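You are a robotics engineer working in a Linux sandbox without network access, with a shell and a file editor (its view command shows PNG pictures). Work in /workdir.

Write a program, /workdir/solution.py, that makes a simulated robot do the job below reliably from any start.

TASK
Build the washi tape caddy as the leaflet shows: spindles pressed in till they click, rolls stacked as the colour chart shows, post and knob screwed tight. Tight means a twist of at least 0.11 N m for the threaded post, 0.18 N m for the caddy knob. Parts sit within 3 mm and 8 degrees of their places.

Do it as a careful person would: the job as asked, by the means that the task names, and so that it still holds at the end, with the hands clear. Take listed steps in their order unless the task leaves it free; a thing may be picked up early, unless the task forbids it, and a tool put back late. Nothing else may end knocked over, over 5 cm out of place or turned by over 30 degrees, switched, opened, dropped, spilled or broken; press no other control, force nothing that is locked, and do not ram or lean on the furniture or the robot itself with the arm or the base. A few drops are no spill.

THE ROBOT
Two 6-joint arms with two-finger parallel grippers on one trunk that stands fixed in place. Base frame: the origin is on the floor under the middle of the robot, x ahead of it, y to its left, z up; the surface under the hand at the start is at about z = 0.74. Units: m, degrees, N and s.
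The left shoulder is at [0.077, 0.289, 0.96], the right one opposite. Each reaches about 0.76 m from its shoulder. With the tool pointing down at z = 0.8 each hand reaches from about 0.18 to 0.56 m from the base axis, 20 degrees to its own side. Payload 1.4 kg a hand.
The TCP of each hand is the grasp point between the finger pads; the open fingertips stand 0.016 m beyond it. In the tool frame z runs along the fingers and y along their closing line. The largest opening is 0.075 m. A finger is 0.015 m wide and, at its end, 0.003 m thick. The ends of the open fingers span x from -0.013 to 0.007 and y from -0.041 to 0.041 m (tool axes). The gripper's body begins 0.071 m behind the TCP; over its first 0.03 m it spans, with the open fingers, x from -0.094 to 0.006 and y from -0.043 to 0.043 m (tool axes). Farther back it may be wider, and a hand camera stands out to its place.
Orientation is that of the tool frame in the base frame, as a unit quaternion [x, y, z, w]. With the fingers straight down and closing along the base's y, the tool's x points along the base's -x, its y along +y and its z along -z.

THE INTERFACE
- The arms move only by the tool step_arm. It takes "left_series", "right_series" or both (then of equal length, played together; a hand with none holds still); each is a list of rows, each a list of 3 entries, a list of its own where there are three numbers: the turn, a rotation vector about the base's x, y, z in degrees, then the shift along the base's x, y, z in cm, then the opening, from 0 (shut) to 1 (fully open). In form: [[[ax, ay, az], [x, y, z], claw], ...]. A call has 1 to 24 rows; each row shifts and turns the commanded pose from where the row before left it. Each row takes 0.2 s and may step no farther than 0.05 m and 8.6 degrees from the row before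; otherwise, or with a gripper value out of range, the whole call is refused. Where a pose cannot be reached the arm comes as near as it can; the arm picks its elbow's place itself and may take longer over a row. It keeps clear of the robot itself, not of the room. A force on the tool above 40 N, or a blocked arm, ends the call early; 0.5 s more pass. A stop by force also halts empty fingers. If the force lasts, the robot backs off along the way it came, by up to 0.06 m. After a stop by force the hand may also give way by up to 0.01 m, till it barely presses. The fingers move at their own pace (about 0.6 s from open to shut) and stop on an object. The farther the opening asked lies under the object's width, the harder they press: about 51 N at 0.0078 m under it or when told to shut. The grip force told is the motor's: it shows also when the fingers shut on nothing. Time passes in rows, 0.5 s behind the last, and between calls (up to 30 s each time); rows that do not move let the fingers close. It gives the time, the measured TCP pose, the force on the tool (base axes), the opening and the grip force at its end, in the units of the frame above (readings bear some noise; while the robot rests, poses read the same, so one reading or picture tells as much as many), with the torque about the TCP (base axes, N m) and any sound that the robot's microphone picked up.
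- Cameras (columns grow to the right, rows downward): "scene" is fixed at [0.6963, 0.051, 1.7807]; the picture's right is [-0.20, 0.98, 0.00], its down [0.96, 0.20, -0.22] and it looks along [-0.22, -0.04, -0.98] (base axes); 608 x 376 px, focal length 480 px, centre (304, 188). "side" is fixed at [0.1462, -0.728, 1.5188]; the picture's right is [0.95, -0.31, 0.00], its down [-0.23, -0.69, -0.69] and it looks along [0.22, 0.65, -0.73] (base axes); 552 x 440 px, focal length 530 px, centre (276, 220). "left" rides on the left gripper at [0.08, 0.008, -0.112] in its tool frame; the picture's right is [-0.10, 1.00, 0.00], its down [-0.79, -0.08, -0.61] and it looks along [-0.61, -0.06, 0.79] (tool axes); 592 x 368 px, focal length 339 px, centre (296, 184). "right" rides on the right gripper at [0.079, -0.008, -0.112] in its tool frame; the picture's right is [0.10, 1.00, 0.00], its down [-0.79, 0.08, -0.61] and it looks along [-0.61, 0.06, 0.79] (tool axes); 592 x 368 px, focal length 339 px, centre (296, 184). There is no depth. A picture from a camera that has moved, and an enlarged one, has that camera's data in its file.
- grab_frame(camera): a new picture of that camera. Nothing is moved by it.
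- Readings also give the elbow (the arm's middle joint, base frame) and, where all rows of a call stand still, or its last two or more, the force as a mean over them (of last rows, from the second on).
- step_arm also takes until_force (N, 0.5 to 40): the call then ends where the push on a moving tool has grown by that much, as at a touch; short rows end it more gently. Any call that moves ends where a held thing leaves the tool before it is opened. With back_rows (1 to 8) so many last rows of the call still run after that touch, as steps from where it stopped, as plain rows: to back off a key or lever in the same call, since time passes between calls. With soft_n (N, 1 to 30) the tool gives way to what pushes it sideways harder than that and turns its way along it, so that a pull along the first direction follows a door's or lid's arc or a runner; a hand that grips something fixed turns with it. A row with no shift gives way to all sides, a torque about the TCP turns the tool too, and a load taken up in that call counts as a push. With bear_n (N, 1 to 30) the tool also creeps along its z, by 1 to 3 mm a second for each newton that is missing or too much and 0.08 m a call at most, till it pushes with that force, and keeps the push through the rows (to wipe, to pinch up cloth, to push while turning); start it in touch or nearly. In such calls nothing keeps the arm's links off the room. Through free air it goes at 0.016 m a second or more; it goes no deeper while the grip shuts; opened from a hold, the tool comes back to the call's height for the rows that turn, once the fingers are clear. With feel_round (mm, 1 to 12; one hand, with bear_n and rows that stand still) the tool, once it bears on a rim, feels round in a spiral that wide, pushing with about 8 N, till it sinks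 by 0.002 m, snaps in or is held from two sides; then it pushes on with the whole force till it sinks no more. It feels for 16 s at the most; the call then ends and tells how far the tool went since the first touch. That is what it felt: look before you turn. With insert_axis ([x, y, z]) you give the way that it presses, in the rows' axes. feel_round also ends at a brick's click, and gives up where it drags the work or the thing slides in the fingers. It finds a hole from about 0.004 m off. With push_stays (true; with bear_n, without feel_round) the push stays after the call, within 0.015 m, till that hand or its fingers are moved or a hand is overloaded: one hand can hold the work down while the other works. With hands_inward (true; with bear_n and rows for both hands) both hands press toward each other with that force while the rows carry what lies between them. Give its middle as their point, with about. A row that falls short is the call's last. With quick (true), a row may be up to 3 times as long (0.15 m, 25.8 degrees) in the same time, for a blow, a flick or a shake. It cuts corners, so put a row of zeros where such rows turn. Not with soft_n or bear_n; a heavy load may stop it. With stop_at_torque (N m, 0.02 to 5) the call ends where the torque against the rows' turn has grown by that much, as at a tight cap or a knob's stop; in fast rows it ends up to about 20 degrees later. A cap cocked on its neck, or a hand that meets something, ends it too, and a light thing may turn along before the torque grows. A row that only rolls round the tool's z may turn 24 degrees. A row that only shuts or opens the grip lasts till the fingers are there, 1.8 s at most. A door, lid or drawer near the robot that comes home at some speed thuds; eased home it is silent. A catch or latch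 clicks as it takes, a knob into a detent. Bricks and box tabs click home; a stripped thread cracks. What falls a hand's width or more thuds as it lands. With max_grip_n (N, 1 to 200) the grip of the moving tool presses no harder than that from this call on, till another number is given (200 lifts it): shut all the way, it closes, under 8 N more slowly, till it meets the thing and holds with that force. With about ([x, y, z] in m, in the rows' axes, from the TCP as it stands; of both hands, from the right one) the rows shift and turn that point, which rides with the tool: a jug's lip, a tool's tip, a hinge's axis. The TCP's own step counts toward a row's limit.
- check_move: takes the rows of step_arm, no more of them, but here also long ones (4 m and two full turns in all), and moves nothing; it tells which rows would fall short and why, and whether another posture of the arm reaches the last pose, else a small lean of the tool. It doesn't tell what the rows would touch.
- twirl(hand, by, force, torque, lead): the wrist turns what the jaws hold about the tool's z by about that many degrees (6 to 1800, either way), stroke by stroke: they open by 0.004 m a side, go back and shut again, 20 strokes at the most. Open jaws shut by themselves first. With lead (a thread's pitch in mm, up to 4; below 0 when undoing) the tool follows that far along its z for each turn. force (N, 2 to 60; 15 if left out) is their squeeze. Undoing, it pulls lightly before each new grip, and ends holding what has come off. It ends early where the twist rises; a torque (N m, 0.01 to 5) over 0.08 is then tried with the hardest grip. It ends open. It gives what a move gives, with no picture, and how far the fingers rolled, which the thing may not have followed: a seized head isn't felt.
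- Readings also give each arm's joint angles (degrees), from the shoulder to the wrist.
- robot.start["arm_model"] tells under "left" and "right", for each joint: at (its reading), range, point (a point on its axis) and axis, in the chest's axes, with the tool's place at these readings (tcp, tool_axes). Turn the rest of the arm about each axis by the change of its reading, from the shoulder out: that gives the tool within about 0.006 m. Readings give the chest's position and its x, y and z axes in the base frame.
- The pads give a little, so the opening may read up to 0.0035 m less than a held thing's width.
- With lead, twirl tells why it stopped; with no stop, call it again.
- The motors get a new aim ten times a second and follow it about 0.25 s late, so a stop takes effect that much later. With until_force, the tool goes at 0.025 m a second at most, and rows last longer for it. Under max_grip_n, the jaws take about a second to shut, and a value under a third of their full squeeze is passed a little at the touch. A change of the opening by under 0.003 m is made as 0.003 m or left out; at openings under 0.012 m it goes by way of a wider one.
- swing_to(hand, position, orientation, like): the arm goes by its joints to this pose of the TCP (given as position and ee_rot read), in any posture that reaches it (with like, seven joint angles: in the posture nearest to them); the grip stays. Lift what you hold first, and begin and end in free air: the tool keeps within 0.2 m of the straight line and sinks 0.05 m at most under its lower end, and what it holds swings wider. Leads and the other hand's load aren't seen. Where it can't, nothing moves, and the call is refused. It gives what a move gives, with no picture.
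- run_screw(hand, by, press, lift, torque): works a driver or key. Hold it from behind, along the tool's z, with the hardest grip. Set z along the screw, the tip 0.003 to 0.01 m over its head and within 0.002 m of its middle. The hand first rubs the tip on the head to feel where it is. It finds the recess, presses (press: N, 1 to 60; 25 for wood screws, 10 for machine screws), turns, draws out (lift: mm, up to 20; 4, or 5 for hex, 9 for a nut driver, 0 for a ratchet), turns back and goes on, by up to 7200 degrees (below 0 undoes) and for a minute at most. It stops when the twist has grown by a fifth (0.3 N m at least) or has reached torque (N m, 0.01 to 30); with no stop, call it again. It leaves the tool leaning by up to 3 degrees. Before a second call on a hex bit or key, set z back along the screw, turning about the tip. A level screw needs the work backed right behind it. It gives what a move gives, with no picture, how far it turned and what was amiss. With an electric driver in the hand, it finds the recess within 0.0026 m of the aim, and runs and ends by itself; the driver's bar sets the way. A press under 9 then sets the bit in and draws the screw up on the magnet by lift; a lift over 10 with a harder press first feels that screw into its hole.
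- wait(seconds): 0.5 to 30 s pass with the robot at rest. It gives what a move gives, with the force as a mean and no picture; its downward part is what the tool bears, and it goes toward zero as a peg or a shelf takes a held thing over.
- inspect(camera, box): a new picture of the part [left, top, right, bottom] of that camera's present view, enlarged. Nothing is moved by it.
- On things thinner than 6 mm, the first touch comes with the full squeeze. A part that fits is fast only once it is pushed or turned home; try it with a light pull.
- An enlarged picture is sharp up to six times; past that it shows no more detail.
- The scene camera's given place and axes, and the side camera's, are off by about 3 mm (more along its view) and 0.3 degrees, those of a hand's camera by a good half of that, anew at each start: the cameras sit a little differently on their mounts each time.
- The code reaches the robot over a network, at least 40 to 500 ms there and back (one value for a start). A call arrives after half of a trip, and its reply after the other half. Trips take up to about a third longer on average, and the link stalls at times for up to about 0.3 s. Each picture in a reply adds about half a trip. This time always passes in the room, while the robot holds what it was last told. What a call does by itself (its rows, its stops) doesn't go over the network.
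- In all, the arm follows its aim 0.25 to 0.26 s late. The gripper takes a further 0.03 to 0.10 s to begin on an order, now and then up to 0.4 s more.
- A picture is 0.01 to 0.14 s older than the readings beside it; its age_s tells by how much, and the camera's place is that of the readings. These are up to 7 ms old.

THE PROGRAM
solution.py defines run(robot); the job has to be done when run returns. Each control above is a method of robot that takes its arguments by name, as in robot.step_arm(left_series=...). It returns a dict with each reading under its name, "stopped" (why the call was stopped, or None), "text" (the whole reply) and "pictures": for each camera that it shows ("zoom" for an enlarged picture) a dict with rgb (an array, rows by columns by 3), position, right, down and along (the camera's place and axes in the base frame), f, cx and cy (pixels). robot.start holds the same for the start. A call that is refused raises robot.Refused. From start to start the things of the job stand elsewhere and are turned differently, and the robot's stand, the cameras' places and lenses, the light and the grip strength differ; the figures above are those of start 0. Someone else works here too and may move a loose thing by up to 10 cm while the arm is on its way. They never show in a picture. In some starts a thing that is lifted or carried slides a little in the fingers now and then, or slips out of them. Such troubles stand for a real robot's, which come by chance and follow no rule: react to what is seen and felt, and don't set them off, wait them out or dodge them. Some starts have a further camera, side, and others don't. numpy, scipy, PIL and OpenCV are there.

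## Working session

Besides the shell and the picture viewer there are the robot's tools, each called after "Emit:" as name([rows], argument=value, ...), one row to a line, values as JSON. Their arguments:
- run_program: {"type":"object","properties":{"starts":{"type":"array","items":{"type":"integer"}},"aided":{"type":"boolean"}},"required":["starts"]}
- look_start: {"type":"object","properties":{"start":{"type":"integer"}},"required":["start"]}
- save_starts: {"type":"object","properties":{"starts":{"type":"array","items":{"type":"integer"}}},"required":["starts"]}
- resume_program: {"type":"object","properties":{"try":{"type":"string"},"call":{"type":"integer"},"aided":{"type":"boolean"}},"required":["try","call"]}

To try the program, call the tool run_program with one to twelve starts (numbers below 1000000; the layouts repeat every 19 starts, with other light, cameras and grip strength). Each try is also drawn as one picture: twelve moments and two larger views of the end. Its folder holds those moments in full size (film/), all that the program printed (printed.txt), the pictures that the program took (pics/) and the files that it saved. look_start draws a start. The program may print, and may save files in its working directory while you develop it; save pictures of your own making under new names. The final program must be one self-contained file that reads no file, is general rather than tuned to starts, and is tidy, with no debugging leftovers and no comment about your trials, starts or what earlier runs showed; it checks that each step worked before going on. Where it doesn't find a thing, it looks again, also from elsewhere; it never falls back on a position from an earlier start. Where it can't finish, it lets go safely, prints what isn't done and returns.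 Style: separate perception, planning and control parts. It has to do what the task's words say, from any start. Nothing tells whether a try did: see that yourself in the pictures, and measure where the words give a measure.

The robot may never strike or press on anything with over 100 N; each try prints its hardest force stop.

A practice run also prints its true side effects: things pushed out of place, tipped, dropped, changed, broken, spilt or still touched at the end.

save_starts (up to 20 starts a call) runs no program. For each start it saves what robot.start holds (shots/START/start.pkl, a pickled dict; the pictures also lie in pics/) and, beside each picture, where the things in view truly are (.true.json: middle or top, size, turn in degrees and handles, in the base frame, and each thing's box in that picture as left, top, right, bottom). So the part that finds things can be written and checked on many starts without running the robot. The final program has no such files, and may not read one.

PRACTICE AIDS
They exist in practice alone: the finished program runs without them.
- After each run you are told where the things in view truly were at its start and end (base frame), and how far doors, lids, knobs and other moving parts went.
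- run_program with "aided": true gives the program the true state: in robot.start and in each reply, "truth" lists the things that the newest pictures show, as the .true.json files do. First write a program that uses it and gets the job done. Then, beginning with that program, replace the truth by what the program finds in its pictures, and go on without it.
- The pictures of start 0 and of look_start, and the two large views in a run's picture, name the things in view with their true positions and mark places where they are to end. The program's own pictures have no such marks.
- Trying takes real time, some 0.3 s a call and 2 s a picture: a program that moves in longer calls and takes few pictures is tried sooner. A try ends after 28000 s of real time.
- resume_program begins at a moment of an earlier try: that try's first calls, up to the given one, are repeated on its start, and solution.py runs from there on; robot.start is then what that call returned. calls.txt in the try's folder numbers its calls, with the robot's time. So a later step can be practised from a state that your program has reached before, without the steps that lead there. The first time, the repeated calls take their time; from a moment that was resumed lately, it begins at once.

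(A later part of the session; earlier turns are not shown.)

```bash
cd /workdir && cat src/10_head.py src/20_geometry.py src/25_linkage.py
```

```text
"""Builds the washi tape caddy: post, spindles, rolls, plate and knob.

The file has four parts. GEOMETRY holds the shapes of the parts and of the gripper.
PERCEPTION finds those shapes in pictures. PLANNING chooses grasps and ways.
CONTROL moves the arms, and checks each step of the leaflet before it goes on.
Poses are 4 x 4 matrices, lengths are in metres unless they are marked MM.
"""
import functools
import itertools

import cv2
import numpy as np
from scipy.optimize import least_squares, linear_sum_assignment
from scipy.spatial import ConvexHull
from scipy.spatial.transform import Rotation

cv2.setNumThreads(1)

MM = 0.001
DEG = np.pi / 180
X, Y, Z = np.eye(3)
HANDS = ("left", "right")


# ======================================================================================
# GEOMETRY
# ======================================================================================

def unit(v):
    return v / np.maximum(np.linalg.norm(v, axis=-1, keepdims=True), 1e-12)


def length(v):
    return float(np.linalg.norm(v))


def turn(vector):
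    """The rotation matrix of a rotation vector."""
    return cv2.Rodrigues(np.asarray(vector, float))[0]


def turn_vector(matrix):
    return Rotation.from_matrix(matrix).as_rotvec()


def turn_onto(a, b):
    """The smallest rotation that takes the direction a to the direction b."""
    axis = np.cross(a, b)
    if length(axis) < 1e-9:
        axis = np.cross(a, X if abs(a[0]) < 0.9 else Y)
    return turn(unit(axis) * angle_between(a, b))


def angle_between(a, b):
    return float(np.arctan2(length(np.cross(a, b)), a @ b))


def bearing(v):
    return float(np.arctan2(v[1], v[0]))


def heading(angle):
    return np.array([np.cos(angle), np.sin(angle), 0.0])


def wrap(angle, period=2 * np.pi):
    return (angle + period / 2) % period - period / 2


def frame(position=(0, 0, 0), rotation=None):
    pose = np.eye(4)
    pose[:3, 3] = position
    if rotation is not None:
        pose[:3, :3] = rotation
    return pose


def inverse(pose):
    return frame(-pose[:3, :3].T @ pose[:3, 3], pose[:3, :3].T)


def apply(pose, points):
    return np.asarray(points) @ pose[:3, :3].T + pose[:3, 3]


def shifted(pose, shift):
    return frame(pose[:3, 3] + shift, pose[:3, :3])


def twist(step, pivot):
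    """The motion that turns by step[:3] about the pivot and then shifts by step[3:]."""
    rotation = turn(step[:3])
    return frame(pivot - rotation @ pivot + step[3:], rotation)


def difference(goal, pose):
    """The step that takes a pose to the goal, about the pose's own origin."""
    return np.r_[turn_vector(goal[:3, :3] @ pose[:3, :3].T), goal[:3, 3] - pose[:3, 3]]


def stepped(pose, step):
    return twist(step, pose[:3, 3]) @ pose


def around(angles):
    return np.stack([np.cos(angles), np.sin(angles), np.zeros_like(angles)], -1)


def edge_rows(points, tangents, outward, polarity=0):
    """Edge points as rows: place, direction, outer side, and +1 if that side is the brighter."""
    rows = np.empty((len(points), 10))
    rows[:, 0:3], rows[:, 3:6], rows[:, 6:9], rows[:, 9] = points, tangents, outward, polarity
    return rows


def circle_rows(centre, radius, spacing, polarity=0, start=0.0, sweep=2 * np.pi):
    count = max(int(radius * sweep / spacing), int(16 * sweep / (2 * np.pi)))
    radial = around(start + (np.arange(count) + 0.5) * sweep / count)
    return edge_rows(centre + radius * radial, np.cross(Z, radial), radial, polarity)


def line_rows(start, end, outward, spacing, polarity=0):
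    count = max(int(length(end - start) / spacing), 1)
    share = (np.arange(count)[:, None] + 0.5) / count
    return edge_rows(start + share * (end - start), unit(end - start), outward, polarity)


class Shape:
    """A rigid part: the edges that a camera sees of it, and upright cylinders that fill it."""

    cylinders = np.zeros((0, 5))  # x, y, radius, bottom, top

    @property
    def middle(self):
        return Z * (self.cylinders[:, 3].min() + self.cylinders[:, 4].max()) / 2

    @property
    def extent(self):
        """The radius of a ball round the middle that holds the whole part."""
        x, y, radius, bottom, top = self.cylinders.T
        height = np.maximum(abs(bottom - self.middle[2]), abs(top - self.middle[2]))
        return float(np.hypot(np.hypot(x, y) + radius, height).max())

    @functools.cache
    def skin(self, spacing):
        """Points on the part's outside."""
        rings = []
        for x, y, radius, bottom, top in self.cylinders:
            count = 4 * int(np.ceil(np.pi * radius / spacing / 2))
            ring = radius * around(np.arange(count) * 2 * np.pi / count)
            rings += [ring + [x, y, z] for z in np.linspace(bottom, top, 2 + int((top - bottom) / spacing))]
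        return np.concatenate(rings)

    def hides(self, points, eye):
        """Which points lie behind this part for an eye; all in the part's frame."""
        x, y, radius, bottom, top = self.cylinders.T[:, :, None]
        slack = 0.4 * MM
        ray = eye - points
        px, py = points[:, 0] - x, points[:, 1] - y
        a = ray[:, 0] ** 2 + ray[:, 1] ** 2 + 1e-12
        b = px * ray[:, 0] + py * ray[:, 1]
        square = b * b - a * (px * px + py * py - (radius - slack) ** 2)
        root = np.sqrt(np.maximum(square, 0))
        rise = np.where(abs(ray[:, 2]) < 1e-9, 1e-9, ray[:, 2])
        low, high = (bottom + slack - points[:, 2]) / rise, (top - slack - points[:, 2]) / rise
        enter = np.maximum(np.maximum((-b - root) / a, np.minimum(low, high)), 0)
        leave = np.minimum(np.minimum((-b + root) / a, np.maximum(low, high)), 1)
        return ((square > 0) & (enter < leave)).any(0)

    def gap(self, points):
        """The distance of points from the part, below zero inside it."""
        x, y, radius, bottom, top = self.cylinders.T[:, :, None]
        out = np.hypot(points[:, 0] - x, points[:, 1] - y) - radius
        over = np.maximum(bottom - points[:, 2], points[:, 2] - top)
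        inside = np.minimum(np.maximum(out, over), 0)
        return (np.hypot(np.maximum(out, 0), np.maximum(over, 0)) + inside).min(0)


class Turned(Shape):
    """A part that is round about its z.

    The profile lists (radius, height, mark) in MM, from the bottom outwards and upwards.
    A corner marked "smooth" or "hollow" shows only against the background or not at all;
    a number marks a sharp one, and tells which side is brighter (0: either).
    """

    def __init__(self, name, profile, spacing, holes=()):
        self.name, self.spacing = name, spacing * MM
        self.corners = np.array([corner[:2] for corner in profile]) * MM
        self.marks = [corner[2] for corner in profile]
        slope = unit(np.diff(self.corners, axis=0))
        self.normals = np.c_[slope[:, 1], -slope[:, 0]]
        self.holes = [circle_rows(centre, radius, 1.2 * MM, 1) for centre, radius in holes]
        self.rings = [circle_rows(Z * height, radius, self.spacing * min(1, radius / (8 * MM)))
                      if radius > 0 else None for radius, height in self.corners]
        cylinders = []
        for (r0, z0), (r1, z1) in zip(self.corners, self.corners[1:]):
            if z1 > z0:
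                cuts = np.linspace(0, 1, 2 + int(abs(r1 - r0) / (2.5 * MM)))
                radii, heights = r0 + cuts * (r1 - r0), z0 + cuts * (z1 - z0)
                for radius, low, high in zip(np.minimum(radii[1:], radii[:-1]), heights, heights[1:]):
                    if cylinders and cylinders[-1][2] == radius:
                        cylinders[-1][4] = high
                    else:
                        cylinders.append([0, 0, radius, low, high])
        self.cylinders = np.array(cylinders)

    def edges(self, eye):
        rows = list(self.holes) if self.holes and eye[2] > 0 else []
        for k, (ring, mark) in enumerate(zip(self.rings, self.marks)):
            if ring is None or mark == "hollow":
                continue
            ring, sight = ring.copy(), eye - ring[:, :3]
            sides = [ring[:, 6:9] * normal[0] + Z * normal[1] for normal in self.normals[k - 1:k + 1]]
            below, above = ((side * sight).sum(1) > 0 for side in sides)
            if mark in (0, "smooth"):
                ring[:, 6:9] = sides[0] + sides[1]
            else:
                ring[:, 9] = mark
            rows.append(ring[below != above if mark == "smooth" else below | above])
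        distance, towards = np.hypot(eye[0], eye[1]), bearing(eye)
        for (r0, z0), (r1, z1) in zip(self.corners, self.corners[1:]):
            if z1 - z0 > 1.4 * MM:
                cosine = (r0 + (r1 - r0) / (z1 - z0) * (eye[2] - z0)) / max(distance, 1e-9)
                if abs(cosine) < 1:
                    for side in (-1, 1):
                        radial = heading(towards + side * np.arccos(cosine))
                        rows.append(line_rows(radial * r0 + Z * z0, radial * r1 + Z * z1, radial,
                                              min(self.spacing, 1.5 * MM)))
        return np.concatenate(rows)


class Star(Shape):
    """The three-armed plate; its origin is the middle of its lower face."""

    name, spacing = "plate", 2.5 * MM
    half_width, thickness = 16 * MM, 8 * MM

    def __init__(self):
        rim, self.holes, cylinders = [], [circle_rows(np.zeros(3), 3.85 * MM, 1.0 * MM, 1)], []
        for k in range(3):
            along, across = heading(k * 120 * DEG), heading((k * 120 + 90) * DEG)
            tip = along * SOCKET_RADIUS
            rim.append(circle_rows(tip, self.half_width, 2.5 * MM, 0, (k * 120 - 90) * DEG, np.pi))
            for side in (across, -across):
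                offset = side * self.half_width
                rim.append(line_rows(along * 11 * MM + offset, tip + offset, side, 2.5 * MM))
            self.holes.append(circle_rows(tip, 4.75 * MM, 1.2 * MM, 1))
            cylinders += [[*(tip * share)[:2], self.half_width, 0, self.thickness]
                          for share in (0.2, 0.46, 0.73, 1)]
        self.rim, self.holes = np.concatenate(rim), np.concatenate(self.holes)
        self.cylinders = np.array(cylinders)

    def edges(self, eye):
        near, far = (self.thickness, 0.0) if eye[2] > self.thickness / 2 else (0.0, self.thickness)
        face = np.concatenate([self.rim, self.holes])
        foot = self.rim[((eye - self.rim[:, :3]) * self.rim[:, 6:9]).sum(1) > 0]
        face[:, 2], foot[:, 2] = near, far
        return np.concatenate([face, foot])


class Slab(Shape):
    """A flat box, its size in MM; its origin is the middle of its upper face."""

    def __init__(self, name, size, spacing, marks=()):
        self.name, self.size, self.spacing, self.marks = name, np.array(size) * MM, spacing * MM, list(marks)
        half = self.size * [0.5, 0.5, 0]
        self.rim = np.concatenate([line_rows(half * (out - along), half * (out + along), out, spacing * MM)
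                                   for out, along in ((X, Y), (-X, Y), (Y, X), (-Y, X))])

    @property
    def middle(self):
        return -Z * self.size[2] / 2

    @property
    def extent(self):
        return length(self.size) / 2

    def skin(self, spacing):
        return np.concatenate([self.rim[:, :3], self.rim[:, :3] - Z * self.size[2]])

    def edges(self, eye):
        near = ((eye - self.rim[:, :3]) * self.rim[:, 6:9]).sum(1) > 0
        foot = self.rim[near & (self.size[2] > 0)]
        foot[:, 2] = -self.size[2]
        return np.concatenate([self.rim, foot, *self.marks])

    def hides(self, points, eye):
        ray = np.where(abs(eye - points) < 1e-9, 1e-9, eye - points)
        sides = [(self.middle + sign * (self.size / 2 - 0.4 * MM) - points) / ray for sign in (-1, 1)]
        enter, leave = np.minimum(*sides).max(1), np.maximum(*sides).min(1)
        return (np.maximum(enter, 0) < np.minimum(leave, 1)) & (self.size[2] > 0)

    def gap(self, points):
        out = abs(points - self.middle) - self.size / 2
        return np.linalg.norm(np.maximum(out, 0), axis=-1) + np.minimum(out.max(-1), 0)


TABLE_HEIGHT = 0.74
SOCKET_RADIUS = 45 * MM
SOCKETS = {"back": 0.0, "left": 120 * DEG, "right": -120 * DEG}
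BASE_HEIGHT, MAT_HEIGHT = 17.5 * MM, 9 * MM
STUD_HEIGHT, POST_HEIGHT, PEG_LENGTH, ROLL_HEIGHT = 9.5 * MM, 66 * MM, 10 * MM, 15 * MM

BASE = Turned("base", [(0, -17.5, 0), (72, -17.5, 0), (72, -2, "smooth"), (70, 0, "smooth"),
                       (3, 0, "hollow"), (3, 8, "hollow"), (2, 9.5, "hollow"), (0, 9.5, 0)], 4,
              holes=[(heading(angle) * SOCKET_RADIUS, 6.1 * MM) for angle in SOCKETS.values()])
POST = Turned("post", [(0, 0, 0), (10, 0, 0), (10, 11, 0), (10, 66, 0), (2.9, 66, "hollow"),
                       (2.9, 80.5, "hollow"), (2, 82, "smooth"), (0, 82, 0)], 1.5)
SPINDLE = Turned("spindle", [(0, -10, 0), (4.9, -10, "smooth"), (5.9, -9, "smooth"), (5.9, 0, "hollow"),
                             (11.5, 0, 0), (11.5, 63, "smooth"), (9.5, 66, "smooth"), (4, 66, "hollow"),
                             (4, 72, "smooth"), (2.8, 74, "smooth"), (0, 74, 0)], 1.5)
ROLL = Turned("roll", [(0, 0, 0), (20, 0, 0), (20, 15, 0), (13.25, 15, 1), (0, 15, 0)], 2)
KNOB = Turned("knob", [(0, 0, 0), (9, 0, 0), (9, 11, 0), (16, 17.5, "smooth"), (16, 29, "smooth"),
                       (14.5, 32, "smooth"), (8, 35, "smooth"), (0, 35.5, 0)], 1.5)
PLATE = Star()
MAT = Slab("mat", (320, 720, 9), 10)
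RACK_HOLES = np.outer([-65, 0, 65], Y) * MM
RACK = Slab("rack", (36, 180, 12), 4, [circle_rows(hole, 6.5 * MM, 2 * MM, 1) for hole in RACK_HOLES])
CHART_COLUMNS = {"back": 0.0, "left": 62 * MM, "right": -62 * MM}
CHART_ROWS = np.array([-28.2, -11.6, 5.0, 21.6]) * MM
CHART = Slab("chart", (100, 190, 0), 4,
             [line_rows(Y * (y + side * 29 * MM) - X * 35 * MM, Y * (y + side * 29 * MM) + X * 12 * MM,
                        Y * side, 4 * MM, 1) for y in CHART_COLUMNS.values() for side in (-1, 1)]
             + [line_rows(np.array([-37.6, y, 0]) * MM, np.array([-37.6, y + 68, 0]) * MM, X, 4 * MM, 1)
                for y in (-90, 22)])
LEAFLET = Slab("leaflet", (330, 480, 6), 10)
BENCH = Slab("robot's bench", (240, 870, 54), 10)


class Part:
    """One thing on the table: a shape at a pose."""

    def __init__(self, shape, pose, colour=None):
        self.shape, self.pose, self.colour = shape, pose, colour

    @property
    def name(self):
        return f"{self.colour} {self.shape.name}" if self.colour else self.shape.name

    @property
    def middle(self):
        return apply(self.pose, self.shape.middle)

    @property
    def axis(self):
        return self.pose[:3, 2]

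    @property
    def face(self):
        """Points where the part shows its own colour."""
        if self.shape is ROLL:
            ring = 17.3 * MM * around(np.arange(24) * 15 * DEG)
            return apply(self.pose, ring + Z * (ROLL_HEIGHT if self.axis[2] > 0 else 0))
        return apply(self.pose, self.shape.skin(6 * MM) * 0.7 + self.shape.middle * 0.3)

    def at(self, pose):
        return Part(self.shape, pose, self.colour)

    def hides(self, points, eye):
        sight = unit(points - eye)
        near = np.linalg.norm(np.cross(self.middle - eye, sight), axis=1) < self.shape.extent
        hidden = np.zeros(len(points), bool)
        if near.any():
            local = inverse(self.pose)
            hidden[near] = self.shape.hides(apply(local, points[near]), apply(local, eye))
        return hidden

    def gap(self, points):
        return self.shape.gap(apply(inverse(self.pose), points))


ROBOT_BENCH = Part(BENCH, frame([0.05, 0, 0.87]))


class Gripper:
    """The gripper at a pose and an opening, as far as it blocks a view or may touch things."""

    # Cuts through a finger in MM: tool z, rear x, front x, thickness.
    CUTS = np.array([(16, -7, 5.5, 2.7), (0, -20, 6, 5.3), (-12, -31, 6, 7.5), (-37, -60, 6, 18),
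                     (-55, -94, 6, 25.5), (-71, -94, 6, 25.5)]) * MM
    FULL_OPENING = 75 * MM

    def __init__(self, pose, opening):
        self.pose, self.opening = pose, opening

    @staticmethod
    def hull(cuts):
        corners = [(x, y, z) for z, rear, front, thickness in cuts
                   for x in (rear, front) for y in (0, thickness)]
        return np.unique(ConvexHull(corners).equations.round(9), axis=0)

    @classmethod
    def balls(cls, opening):
        """Balls (x, y, z, radius) in the tool's frame that outline the whole hand."""
        balls = []
        for z in np.array([16, 10, 2, -6, -15, -26, -38, -55]) * MM:
            rear, front, thickness = (np.interp(-z, -cls.CUTS[:, 0], cls.CUTS[:, k]) for k in (1, 2, 3))
            for x in np.linspace(rear, front, 3 if z > -20 * MM else 5):
                for side, depth in itertools.product((-1, 1), (0, thickness)):
                    balls.append((x, side * (opening / 2 + depth), z, max(-z, 0) / 40))
        body = [(x, y, -82, 13) for x in np.linspace(-84, -4, 5) for y in (-33, 0, 33)]
        wrist = [(-44, 0, -115, 42), (-44, 0, -170, 52)]
        camera = [(15, 0, -115, 12), (35, 0, -115, 12), (55, 0, -115, 12), (83, -6, -116, 22), (83, 6, -116, 22)]
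        return np.r_[balls, np.array(body + wrist + camera) * MM]

    def hides(self, points, eye):
        local = inverse(self.pose)
        points, eye = apply(local, points), apply(local, eye)
        share = (-0.058 - eye[2]) / np.maximum(points[:, 2] - eye[2], 1e-9)
        hidden = eye[0] + share * (points[:, 0] - eye[0]) < 0.008
        for side, planes in itertools.product((-1, 1), FINGER_HULLS):
            start, end = (p * [1, side, 1] - Y * self.opening / 2 for p in (eye, points))
            margin = np.where(planes[:, 1] < -0.99, 0.6 * MM, 1.5 * MM)
            height = planes[:, :3] @ start + planes[:, 3] - margin
            slope = (end - start) @ planes[:, :3].T
            cross = -height / np.where(abs(slope) < 1e-12, 1e-12, slope)
            enter = np.where(slope < 0, cross, 0).max(1)
            hidden |= enter < np.minimum(np.where(slope >= 0, cross, 1).min(1), 1)
        return hidden


FINGER_HULLS = [Gripper.hull(Gripper.CUTS[:3]), Gripper.hull(Gripper.CUTS[2:])]


class Fingers(Shape):
    """The outline of the open fingers, as the hand's own camera sees it."""

    name = "fingers"
    middle, extent = np.zeros(3), 0.0

    def __init__(self, opening):
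        self.rows = []
        for side in (-1, 1):
            inner, tip, bend, root = (np.array([x * MM, side * (opening / 2 + y * MM), z * MM]) for x, y, z in
                                      ((5.5, 0, 15.16), (5.5, 2.7, 15.16), (5.7, 7.4, -11.7), (5.9, 25.3, -54.7)))
            for start, end, outward, spacing in ((inner, tip, Z, 0.2), (tip, bend, Y * side, 1.5), (bend, root, Y * side, 2.5)):
                self.rows.append(line_rows(start + 0.12 * (end - start), end - 0.12 * (end - start),
                                           outward, spacing * MM, 1))

    def edges(self, eye):
        return np.concatenate(self.rows)


def tool_turn(yaw, lean):
    """The tool's rotation with its fingers leaning from straight down towards the bearing yaw."""
    return turn(Z * yaw) @ turn(Y * (np.pi - lean))


class Linkage:
    """One arm. Its joints are yaw, shoulder, elbow, wrist pitch, wrist side and roll."""

    SHOULDER_OUT, UPPER_ARM, FOREARM, WRIST, HAND, SIDESTEP = 0.02, 0.264, 0.2522, 0.074, 0.166, 0.044
    CRANK = 13.75 * DEG
    LOWEST = np.array([-140, -60, 36, -88, -88, -118]) * DEG
    HIGHEST = np.array([140, 115, 175, 88, 88, 118]) * DEG

    def __init__(self, origin):
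        self.origin = np.asarray(origin, float)

    def joints(self, poses):
        """The joint angles for tool poses; NaN where the arm is too short."""
        x, z = poses[..., :3, 0], poses[..., :3, 2]
        wrist = poses[..., :3, 3] - self.HAND * z - self.SIDESTEP * x - self.origin
        yaw = np.arctan2(wrist[..., 1], wrist[..., 0])
        outward = around(yaw)
        side = np.arcsin(np.clip((z * np.cross(Z, outward)).sum(-1), -1, 1))
        pitch = np.arctan2((z * outward).sum(-1), z[..., 2]) % (2 * np.pi)
        out = (wrist * outward).sum(-1) - self.SHOULDER_OUT - self.WRIST * np.sin(pitch)
        up = wrist[..., 2] - self.WRIST * np.cos(pitch)
        a, b = self.UPPER_ARM, self.FOREARM
        cosine = (out ** 2 + up ** 2 - a * a - b * b) / (2 * a * b)
        bend = np.arccos(np.where(abs(cosine) <= 1, cosine, np.nan))
        shoulder = np.arctan2(out, up) - np.arctan2(b * np.sin(bend), a + b * np.cos(bend))
        elbow = bend + self.CRANK
        unrolled = np.cos(pitch)[..., None] * outward - np.sin(pitch)[..., None] * Z
        roll = np.arctan2((x * np.cross(z, unrolled)).sum(-1), (x * unrolled).sum(-1))
        return np.stack([yaw, shoulder, elbow, pitch - shoulder - elbow, side, roll], -1)

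    def bones(self, joints):
        """The places of the shoulder, the elbow and the two wrist joints."""
        yaw, shoulder, elbow, pitch = np.moveaxis(joints, -1, 0)[:4]
        outward = around(yaw)
        points = [self.origin + self.SHOULDER_OUT * outward]
        for size, slope in ((self.UPPER_ARM, shoulder), (self.FOREARM, shoulder + elbow - self.CRANK),
                            (self.WRIST, shoulder + elbow + pitch)):
            points.append(points[-1] + size * (np.sin(slope)[..., None] * outward + np.cos(slope)[..., None] * Z))
        return np.stack(points, -2)

    def tool(self, joints):
        """The tool poses at joint angles."""
        outward = around(joints[..., 0])
        pitch, side, roll = joints[..., 1:4].sum(-1, keepdims=True), joints[..., 4:5], joints[..., 5:6]
        z = np.cos(side) * (np.sin(pitch) * outward + np.cos(pitch) * Z) + np.sin(side) * np.cross(Z, outward)
        unrolled = np.cos(pitch) * outward - np.sin(pitch) * Z
        x = np.cos(roll) * unrolled + np.sin(roll) * np.cross(z, unrolled)
        poses = np.zeros(joints.shape[:-1] + (4, 4))
        position = self.bones(joints)[..., 3, :] + self.HAND * z + self.SIDESTEP * x
        poses[..., :3, :] = np.stack([x, np.cross(z, x), z, position], -1)
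        poses[..., 3, 3] = 1
        return poses

    def slack(self, joints):
        """How far the joint nearest to a limit is from it; below zero past it or out of reach."""
        return np.nan_to_num(np.minimum(joints - self.LOWEST, self.HIGHEST - joints).min(-1), nan=-1.0)
```

```bash
cd /workdir && cat src/30_fit.py src/35_spot.py
```

```text
# ======================================================================================
# PERCEPTION
# ======================================================================================

class View:
    """A picture with its camera's pose. The camera's axes are right, down and along."""

    HUE_STRESS = 2.5

    def __init__(self, picture, pose=None):
        self.rgb = np.asarray(picture["rgb"])
        self.focal = picture["f"]
        self.centre = np.array([picture["cx"], picture["cy"]])
        self.size = np.array(self.rgb.shape[1::-1])
        self.pose = self.told_pose(picture) if pose is None else pose

    @staticmethod
    def told_pose(picture):
        u, _, v = np.linalg.svd(np.column_stack([picture[k] for k in ("right", "down", "along")]))
        return frame(picture["position"], u @ v)

    @property
    def eye(self):
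        return self.pose[:3, 3]

    def local(self, points):
        return (np.asarray(points) - self.eye) @ self.pose[:3, :3]

    def project(self, points):
        local = self.local(points)
        return self.centre + self.focal * local[..., :2] / np.maximum(local[..., 2:], 1e-3)

    def shows(self, points, border=3):
        pixels = self.project(points)
        inside = ((pixels > border) & (pixels < self.size - border)).all(-1)
        return inside & (self.local(points)[..., 2] > 0.02)

    def onto_level(self, points, height):
        """Where the lines of sight through the points meet a level plane."""
        sight = points - self.eye
        return self.eye + sight * (height - self.eye[2]) / np.minimum(sight[..., 2:], -1e-6)

    def tones(self, pixels, blur):
        """The picture at these pixels in logarithms, so that an edge counts the same in light and shade.

        Hue is stressed over brightness: pale wood differs from the mat mostly in hue.
        """
        flat = pixels.reshape(-1, 2)
        low = np.clip(flat.min(0) - 3 * blur - 2, 0, self.size - 2).astype(int)
        high = np.clip(flat.max(0) + 3 * blur + 2, low + 2, self.size).astype(int)
        cut = self.rgb[low[1]:high[1], low[0]:high[0]].astype(np.float32)
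        logs = np.log(sample(cv2.GaussianBlur(cut, (0, 0), blur), pixels - low) + 25)
        return cv2.transform(logs, self.HUE_STRESS * np.eye(3) + (1 - self.HUE_STRESS) / 3)

    def colours(self, points):
        return sample(self.rgb, self.project(points)[None])[0].astype(float)


def sample(image, pixels):
    pixels = (pixels - 0.5).astype(np.float32)
    return cv2.remap(image, pixels[..., 0], pixels[..., 1], cv2.INTER_LINEAR,
                     borderMode=cv2.BORDER_REPLICATE)


def visible_edges(parts, eye, blockers=()):
    """The edge rows of the parts in the world, without those that something hides."""
    found = []
    for part in parts:
        rows = part.shape.edges(apply(inverse(part.pose), eye))
        rows[:, :9] = (rows[:, :9].reshape(-1, 3) @ part.pose[:3, :3].T).reshape(-1, 9)
        rows[:, :3] += part.pose[:3, 3]
        found.append(rows)
    rows = np.concatenate(found)
    for blocker in (*parts, *blockers):
        rows = rows[~blocker.hides(rows[:, :3], eye)]
    return rows


def picture_normals(view, rows):
    """Each edge point's pixel, and the direction across the edge to its outer side."""
    pixels = view.project(rows[:, :3])
    along = unit(view.project(rows[:, :3] + 1e-4 * rows[:, 3:6]) - pixels)
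    normals = np.c_[along[:, 1], -along[:, 0]]
    outward = view.project(rows[:, :3] + 1e-4 * rows[:, 6:9]) - pixels
    return pixels, normals * np.where((normals * outward).sum(1) < 0, -1, 1)[:, None]


class EdgeSearch:
    """Looks across each expected edge of one view for the edges that are really there."""

    STEPS = 12
    CLEAR_CONTRAST = 0.12

    def __init__(self, view, rows, reach):
        self.view, self.points = view, rows[:, :3]
        pixels, self.normals = picture_normals(view, rows)
        self.scale = view.focal / view.local(self.points)[:, 2]
        self.span = max(reach * float(np.median(self.scale)), 2.5)
        step = self.span / self.STEPS
        blur = max(0.7 * step, 0.8)
        gap = max(int(round(blur / step)), 1)
        offsets = np.arange(-self.STEPS - gap - 1, self.STEPS + gap + 2) * step
        lines = pixels[:, None] + offsets[None, :, None] * self.normals[:, None]
        sideways = 1.5 * blur * np.c_[-self.normals[:, 1], self.normals[:, 0]][:, None]
        before, centre, after = np.split(view.tones(np.concatenate([lines - sideways, lines, lines + sideways]), blur), 3)
        profile = (before + centre + after) / 3
        change = (profile[:, 2 * gap:] - profile[:, :-2 * gap]) * blur / (gap * step)
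        strength = np.linalg.norm(change, axis=2)
        strength *= np.where(change.sum(2) * rows[:, 9:] < 0, 0.3, 1)
        askew = np.linalg.norm(after - before, axis=2)[:, gap + 1:-gap - 1] / 1.5
        low, mid, high = strength[:, :-2], strength[:, 1:-1], strength[:, 2:]
        peak = (mid > low) & (mid >= high)
        fraction = np.where(peak, (high - low) / np.maximum(2 * (2 * mid - low - high), 1e-9), 0)
        self.offsets = offsets[gap + 1:-gap - 1] + fraction * step
        clear = mid ** 2 / (mid ** 2 + self.CLEAR_CONTRAST ** 2 + 2 * askew ** 2)
        self.merits = peak * clear * np.sqrt(mid / (mid.max(1, keepdims=True) + 1e-9))
        self.pixels = pixels

    def match(self, motion, softness):
        """For the points after a motion: how far each is from its best edge, and that edge's merit."""
        points = apply(motion, self.points)
        moved = ((self.view.project(points) - self.pixels) * self.normals).sum(1)
        misses = self.offsets - moved[:, None]
        width = max(softness * self.span, 0.7)
        merits = self.merits / (1 + (misses / width) ** 2) ** 2
        best = np.arange(len(points)), merits.argmax(1)
        return points, misses[best] / self.scale, merits[best]

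    def slopes(self, points, pivot):
        """How each point moves across its edge, per turn about the pivot and per shift."""
        local = self.view.local(points)
        inward = -(self.normals * local[:, :2]).sum(1) / local[:, 2]
        across = np.c_[self.normals, inward] @ self.view.pose[:3, :3].T
        return np.c_[np.cross(points - pivot, across), across]


class Fit:
    """The motion that lays some parts onto their edges in the views, and how well it does."""

    def __init__(self, motion, pivot, covariance, support, seen):
        self.motion, self.pivot, self.covariance = motion, pivot, covariance
        self.support, self.seen = support, seen


def spread(turns, shifts, axes=None):
    """A covariance of turns (degrees) and shifts (MM), about and along the columns of axes."""
    sigma = np.r_[np.broadcast_to(turns, 3) * DEG, np.broadcast_to(shifts, 3) * MM]
    axes = np.kron(np.eye(2), np.eye(3) if axes is None else axes)
    return axes @ np.diag(sigma ** 2) @ axes.T


def fit_edges(parts, views, pivot, doubt, reach, blockers=(), start=None):
    """Moves the parts together till their edges lie on those of the pictures.

    doubt is the covariance of that motion beforehand, reach how far off an edge may be.
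    """
    weight, step = np.linalg.inv(doubt), np.zeros(6) if start is None else np.array(start, float)
    normal, support, seen = weight, 0.0, 0
    reaches = [reach]
    while reaches[-1] > 0.9 * MM:
        reaches.append(reaches[-1] / 2)
    for reach in reaches:
        motion = twist(step, pivot)
        placed = [part.at(motion @ part.pose) for part in parts]
        searches, sights = [], {}
        for view in views:
            key = view.eye.tobytes()
            if key not in sights:
                sights[key] = visible_edges(placed, view.eye, blockers)
            rows = sights[key][view.shows(sights[key][:, :3])]
            if len(rows) > 4:
                searches.append(EdgeSearch(view, rows, reach))
        if not searches:
            return Fit(motion, pivot, doubt, 0.0, 0)
        origin, seen = inverse(motion), sum(len(search.points) for search in searches)
        for softness in (0.6, 0.45, 0.3, 0.3):
            normal, pull, support = weight.copy(), -weight @ step, 0.0
            for search in searches:
                points, misses, merits = search.match(twist(step, pivot) @ origin, softness)
                slopes = search.slopes(points, pivot + step[3:])
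                noise = (0.08 * MM) ** 2 + (0.35 / search.scale) ** 2 + (0.12 * reach) ** 2
                weights = merits / noise * min(1, 60 / seen)
                normal += slopes.T @ (slopes * weights[:, None])
                pull += slopes.T @ (weights * misses)
                support += np.minimum(2 * merits, 1).sum() / seen
            step = step + np.linalg.solve(normal, pull)
    return Fit(twist(step, pivot), pivot + step[3:], np.linalg.inv(normal), support, seen)


def edge_field(tones, faint):
    """Each pixel's edge as a complex number: near 1 in size if clear, its angle twice the normal's."""
    slope = cv2.Sobel(tones, cv2.CV_32F, 0, 1) / 8 + 1j * cv2.Sobel(tones, cv2.CV_32F, 1, 0) / 8
    return ((slope ** 2).sum(2) / ((abs(slope) ** 2).sum(2) + faint ** 2)).astype(np.complex64)


class TopView:
    """Views from one eye laid out on the level of the mat, where a part looks alike wherever it is."""

    LEVEL = TABLE_HEIGHT + MAT_HEIGHT

    def __init__(self, views, region, cell, border):
        self.eye, self.onto_level, self.cell = views[0].eye, views[0].onto_level, cell
        self.low, self.high = np.array(region)
        self.origin = self.low - border
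        axes = [np.arange(start, end, cell) for start, end in zip(self.origin, self.high + border)]
        grid = np.stack(np.meshgrid(*axes, [self.LEVEL], indexing="ij"), -1)[:, :, 0].astype(np.float32)
        self.grid, self.hues = grid, np.zeros(grid.shape[:2] + (2,), np.float32)
        self.field, self.shown = np.zeros(grid.shape[:2], np.complex64), np.zeros(grid.shape[:2], bool)
        for view in views:
            shown = view.shows(grid, 0)
            if shown.any():
                cut = tuple(slice(index.min(), index.max() + 1) for index in np.nonzero(shown))
                scale = view.focal / np.median(view.local(grid[shown])[:, 2])
                tones = view.tones(view.project(grid[cut]), max(0.5 * cell * scale, 0.6))
                tones = cv2.GaussianBlur(tones, (0, 0), 0.8)
                self.field[shown], self.shown[shown] = edge_field(tones, 0.04)[shown[cut]], True
                self.hues[shown] = -np.diff(tones[shown[cut]]) / view.HUE_STRESS

    def blank(self, blockers):
        """Leaves out what lies behind these things."""
        coarse = self.grid[::4, ::4].reshape(-1, 3).astype(float)
        hidden = np.any([blocker.hides(coarse, self.eye) for blocker in blockers], axis=0)
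        hidden = cv2.resize(hidden.reshape(self.grid[::4, ::4].shape[:2]).astype(np.uint8), None, fx=4, fy=4)
        self.shown &= hidden[:self.shown.shape[0], :self.shown.shape[1]] == 0
        self.field *= self.shown

    def paleness(self, mat):
        """How much each cell has the hue of pale wood, judged against the hue of the mat."""
        coarse = (slice(None, None, 4),) * 2
        on_mat = self.shown[coarse] & (mat.gap(self.grid[coarse].reshape(-1, 3)) < MM).reshape(self.shown[coarse].shape)
        neutral = np.median(self.hues[coarse][on_mat if on_mat.sum() > 50 else self.shown[coarse]], axis=0)
        misses = (self.hues - neutral - np.float32([0.10, 0.19])) / np.float32([0.07, 0.15])
        return 1 / (1 + (misses ** 2).sum(2) ** 2)

    def erase(self, parts):
        """Blanks the edges of known parts, so that they are not taken for others."""
        known = np.zeros(self.field.shape, np.uint8)
        for part in parts:
            rows = visible_edges([part], self.eye)
            for stretch in np.linspace(-0.5, 0.5, 5) * part.shape.spacing:
                cells = self.cells(rows[:, :3] + stretch * rows[:, 3:6])
                known[tuple(cells[((cells >= 0) & (cells < known.shape)).all(1)].T)] = 1
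        self.field[cv2.dilate(known, np.ones((3, 3), np.uint8)) > 0] = 0

    def cells(self, points):
        return np.round((self.onto_level(points, self.LEVEL)[:, :2] - self.origin) / self.cell).astype(int)

    def matches(self, parts, patch, likeness=None):
        """The likeliest places for parts that are posed over the origin, as (score, part), best first.

        likeness tells how well each cell's colour suits the parts.
        """
        found = []
        counts = np.maximum(np.round((self.high - self.low) / patch), 1).astype(int)
        size = (self.high - self.low) / counts
        reach = np.ceil(size / self.cell / 2).astype(int) + 1
        for index in np.ndindex(*counts):
            centre = np.round((self.low + size * (np.array(index) + 0.5) - self.origin) / self.cell).astype(int)
            if self.shown[tuple(slice(c - r, c + r) for c, r in zip(centre, reach))].any():
                place = np.r_[self.origin + centre * self.cell, self.LEVEL]
                for part in parts:
                    shift = self.onto_level(place, part.middle[2]) - part.middle
                    found += self.peaks(part.at(shifted(part.pose, shift)), place, reach, likeness)
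        return sorted(found, key=lambda match: -match[0])

    def swept(self, layer, points, weights, reach):
        """The weighted sum of a layer under the points, for every shift of them within reach."""
        total = np.zeros(2 * reach + 1, layer.dtype)
        for (row, column), weight in zip(self.cells(points) - reach, weights.astype(layer.dtype)):
            window = layer[row:row + total.shape[0], column:column + total.shape[1]]
            if window.shape == total.shape:
                total += weight * window
        return total.real / len(points)

    def peaks(self, part, place, reach, likeness):
        rows = thinned(visible_edges([part], self.eye), 90)
        along = unit(self.onto_level(rows[:, :3] + 1e-4 * rows[:, 3:6], self.LEVEL)
                     - self.onto_level(rows[:, :3], self.LEVEL))
        weights = -(along[:, 0] - 1j * along[:, 1]) ** 2
        spots = self.onto_level(rows[:, :3], self.LEVEL)[:, :2]
        spots -= spots.mean(0)
        one_side = spots @ np.linalg.svd(spots, full_matrices=False)[2][1] > 0
        halves = [self.swept(self.field, rows[side, :3], weights[side], reach) for side in (one_side, ~one_side)]
        scores = (halves[0] + halves[1] + 2 * np.minimum(*halves)) / 4
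        if likeness is not None:
            face = thinned(part.face, 23)
            scores *= self.swept(likeness, face, np.ones(len(face)), reach)
        tops = np.argwhere((scores == cv2.dilate(scores, np.ones((9, 9)))) & (scores > 0.1))
        found = []
        for top in sorted(tops, key=lambda top: -scores[tuple(top)])[:6]:
            middle = self.onto_level(place + np.r_[(top - reach) * self.cell, 0], part.middle[2])
            found.append((scores[tuple(top)], part.at(shifted(part.pose, middle - part.middle))))
        return found


def thinned(rows, count):
    return rows[np.linspace(0, len(rows) - 1, min(len(rows), count)).astype(int)]


def resting_poses(shape, tilt, turns=1, sweep=360, rise=0.0):
    """A shape's poses at a tilt (degrees), on the mat's level, with its middle over the origin."""
    poses = []
    for angle in np.arange(turns) * sweep / turns:
        rotation = turn(Z * angle * DEG) @ turn(Y * tilt * DEG)
        middle, lowest = rotation @ shape.middle, (shape.skin(3 * MM) @ rotation[2]).min()
        poses.append(frame([-middle[0], -middle[1], TopView.LEVEL + rise - lowest], rotation))
    return poses
```

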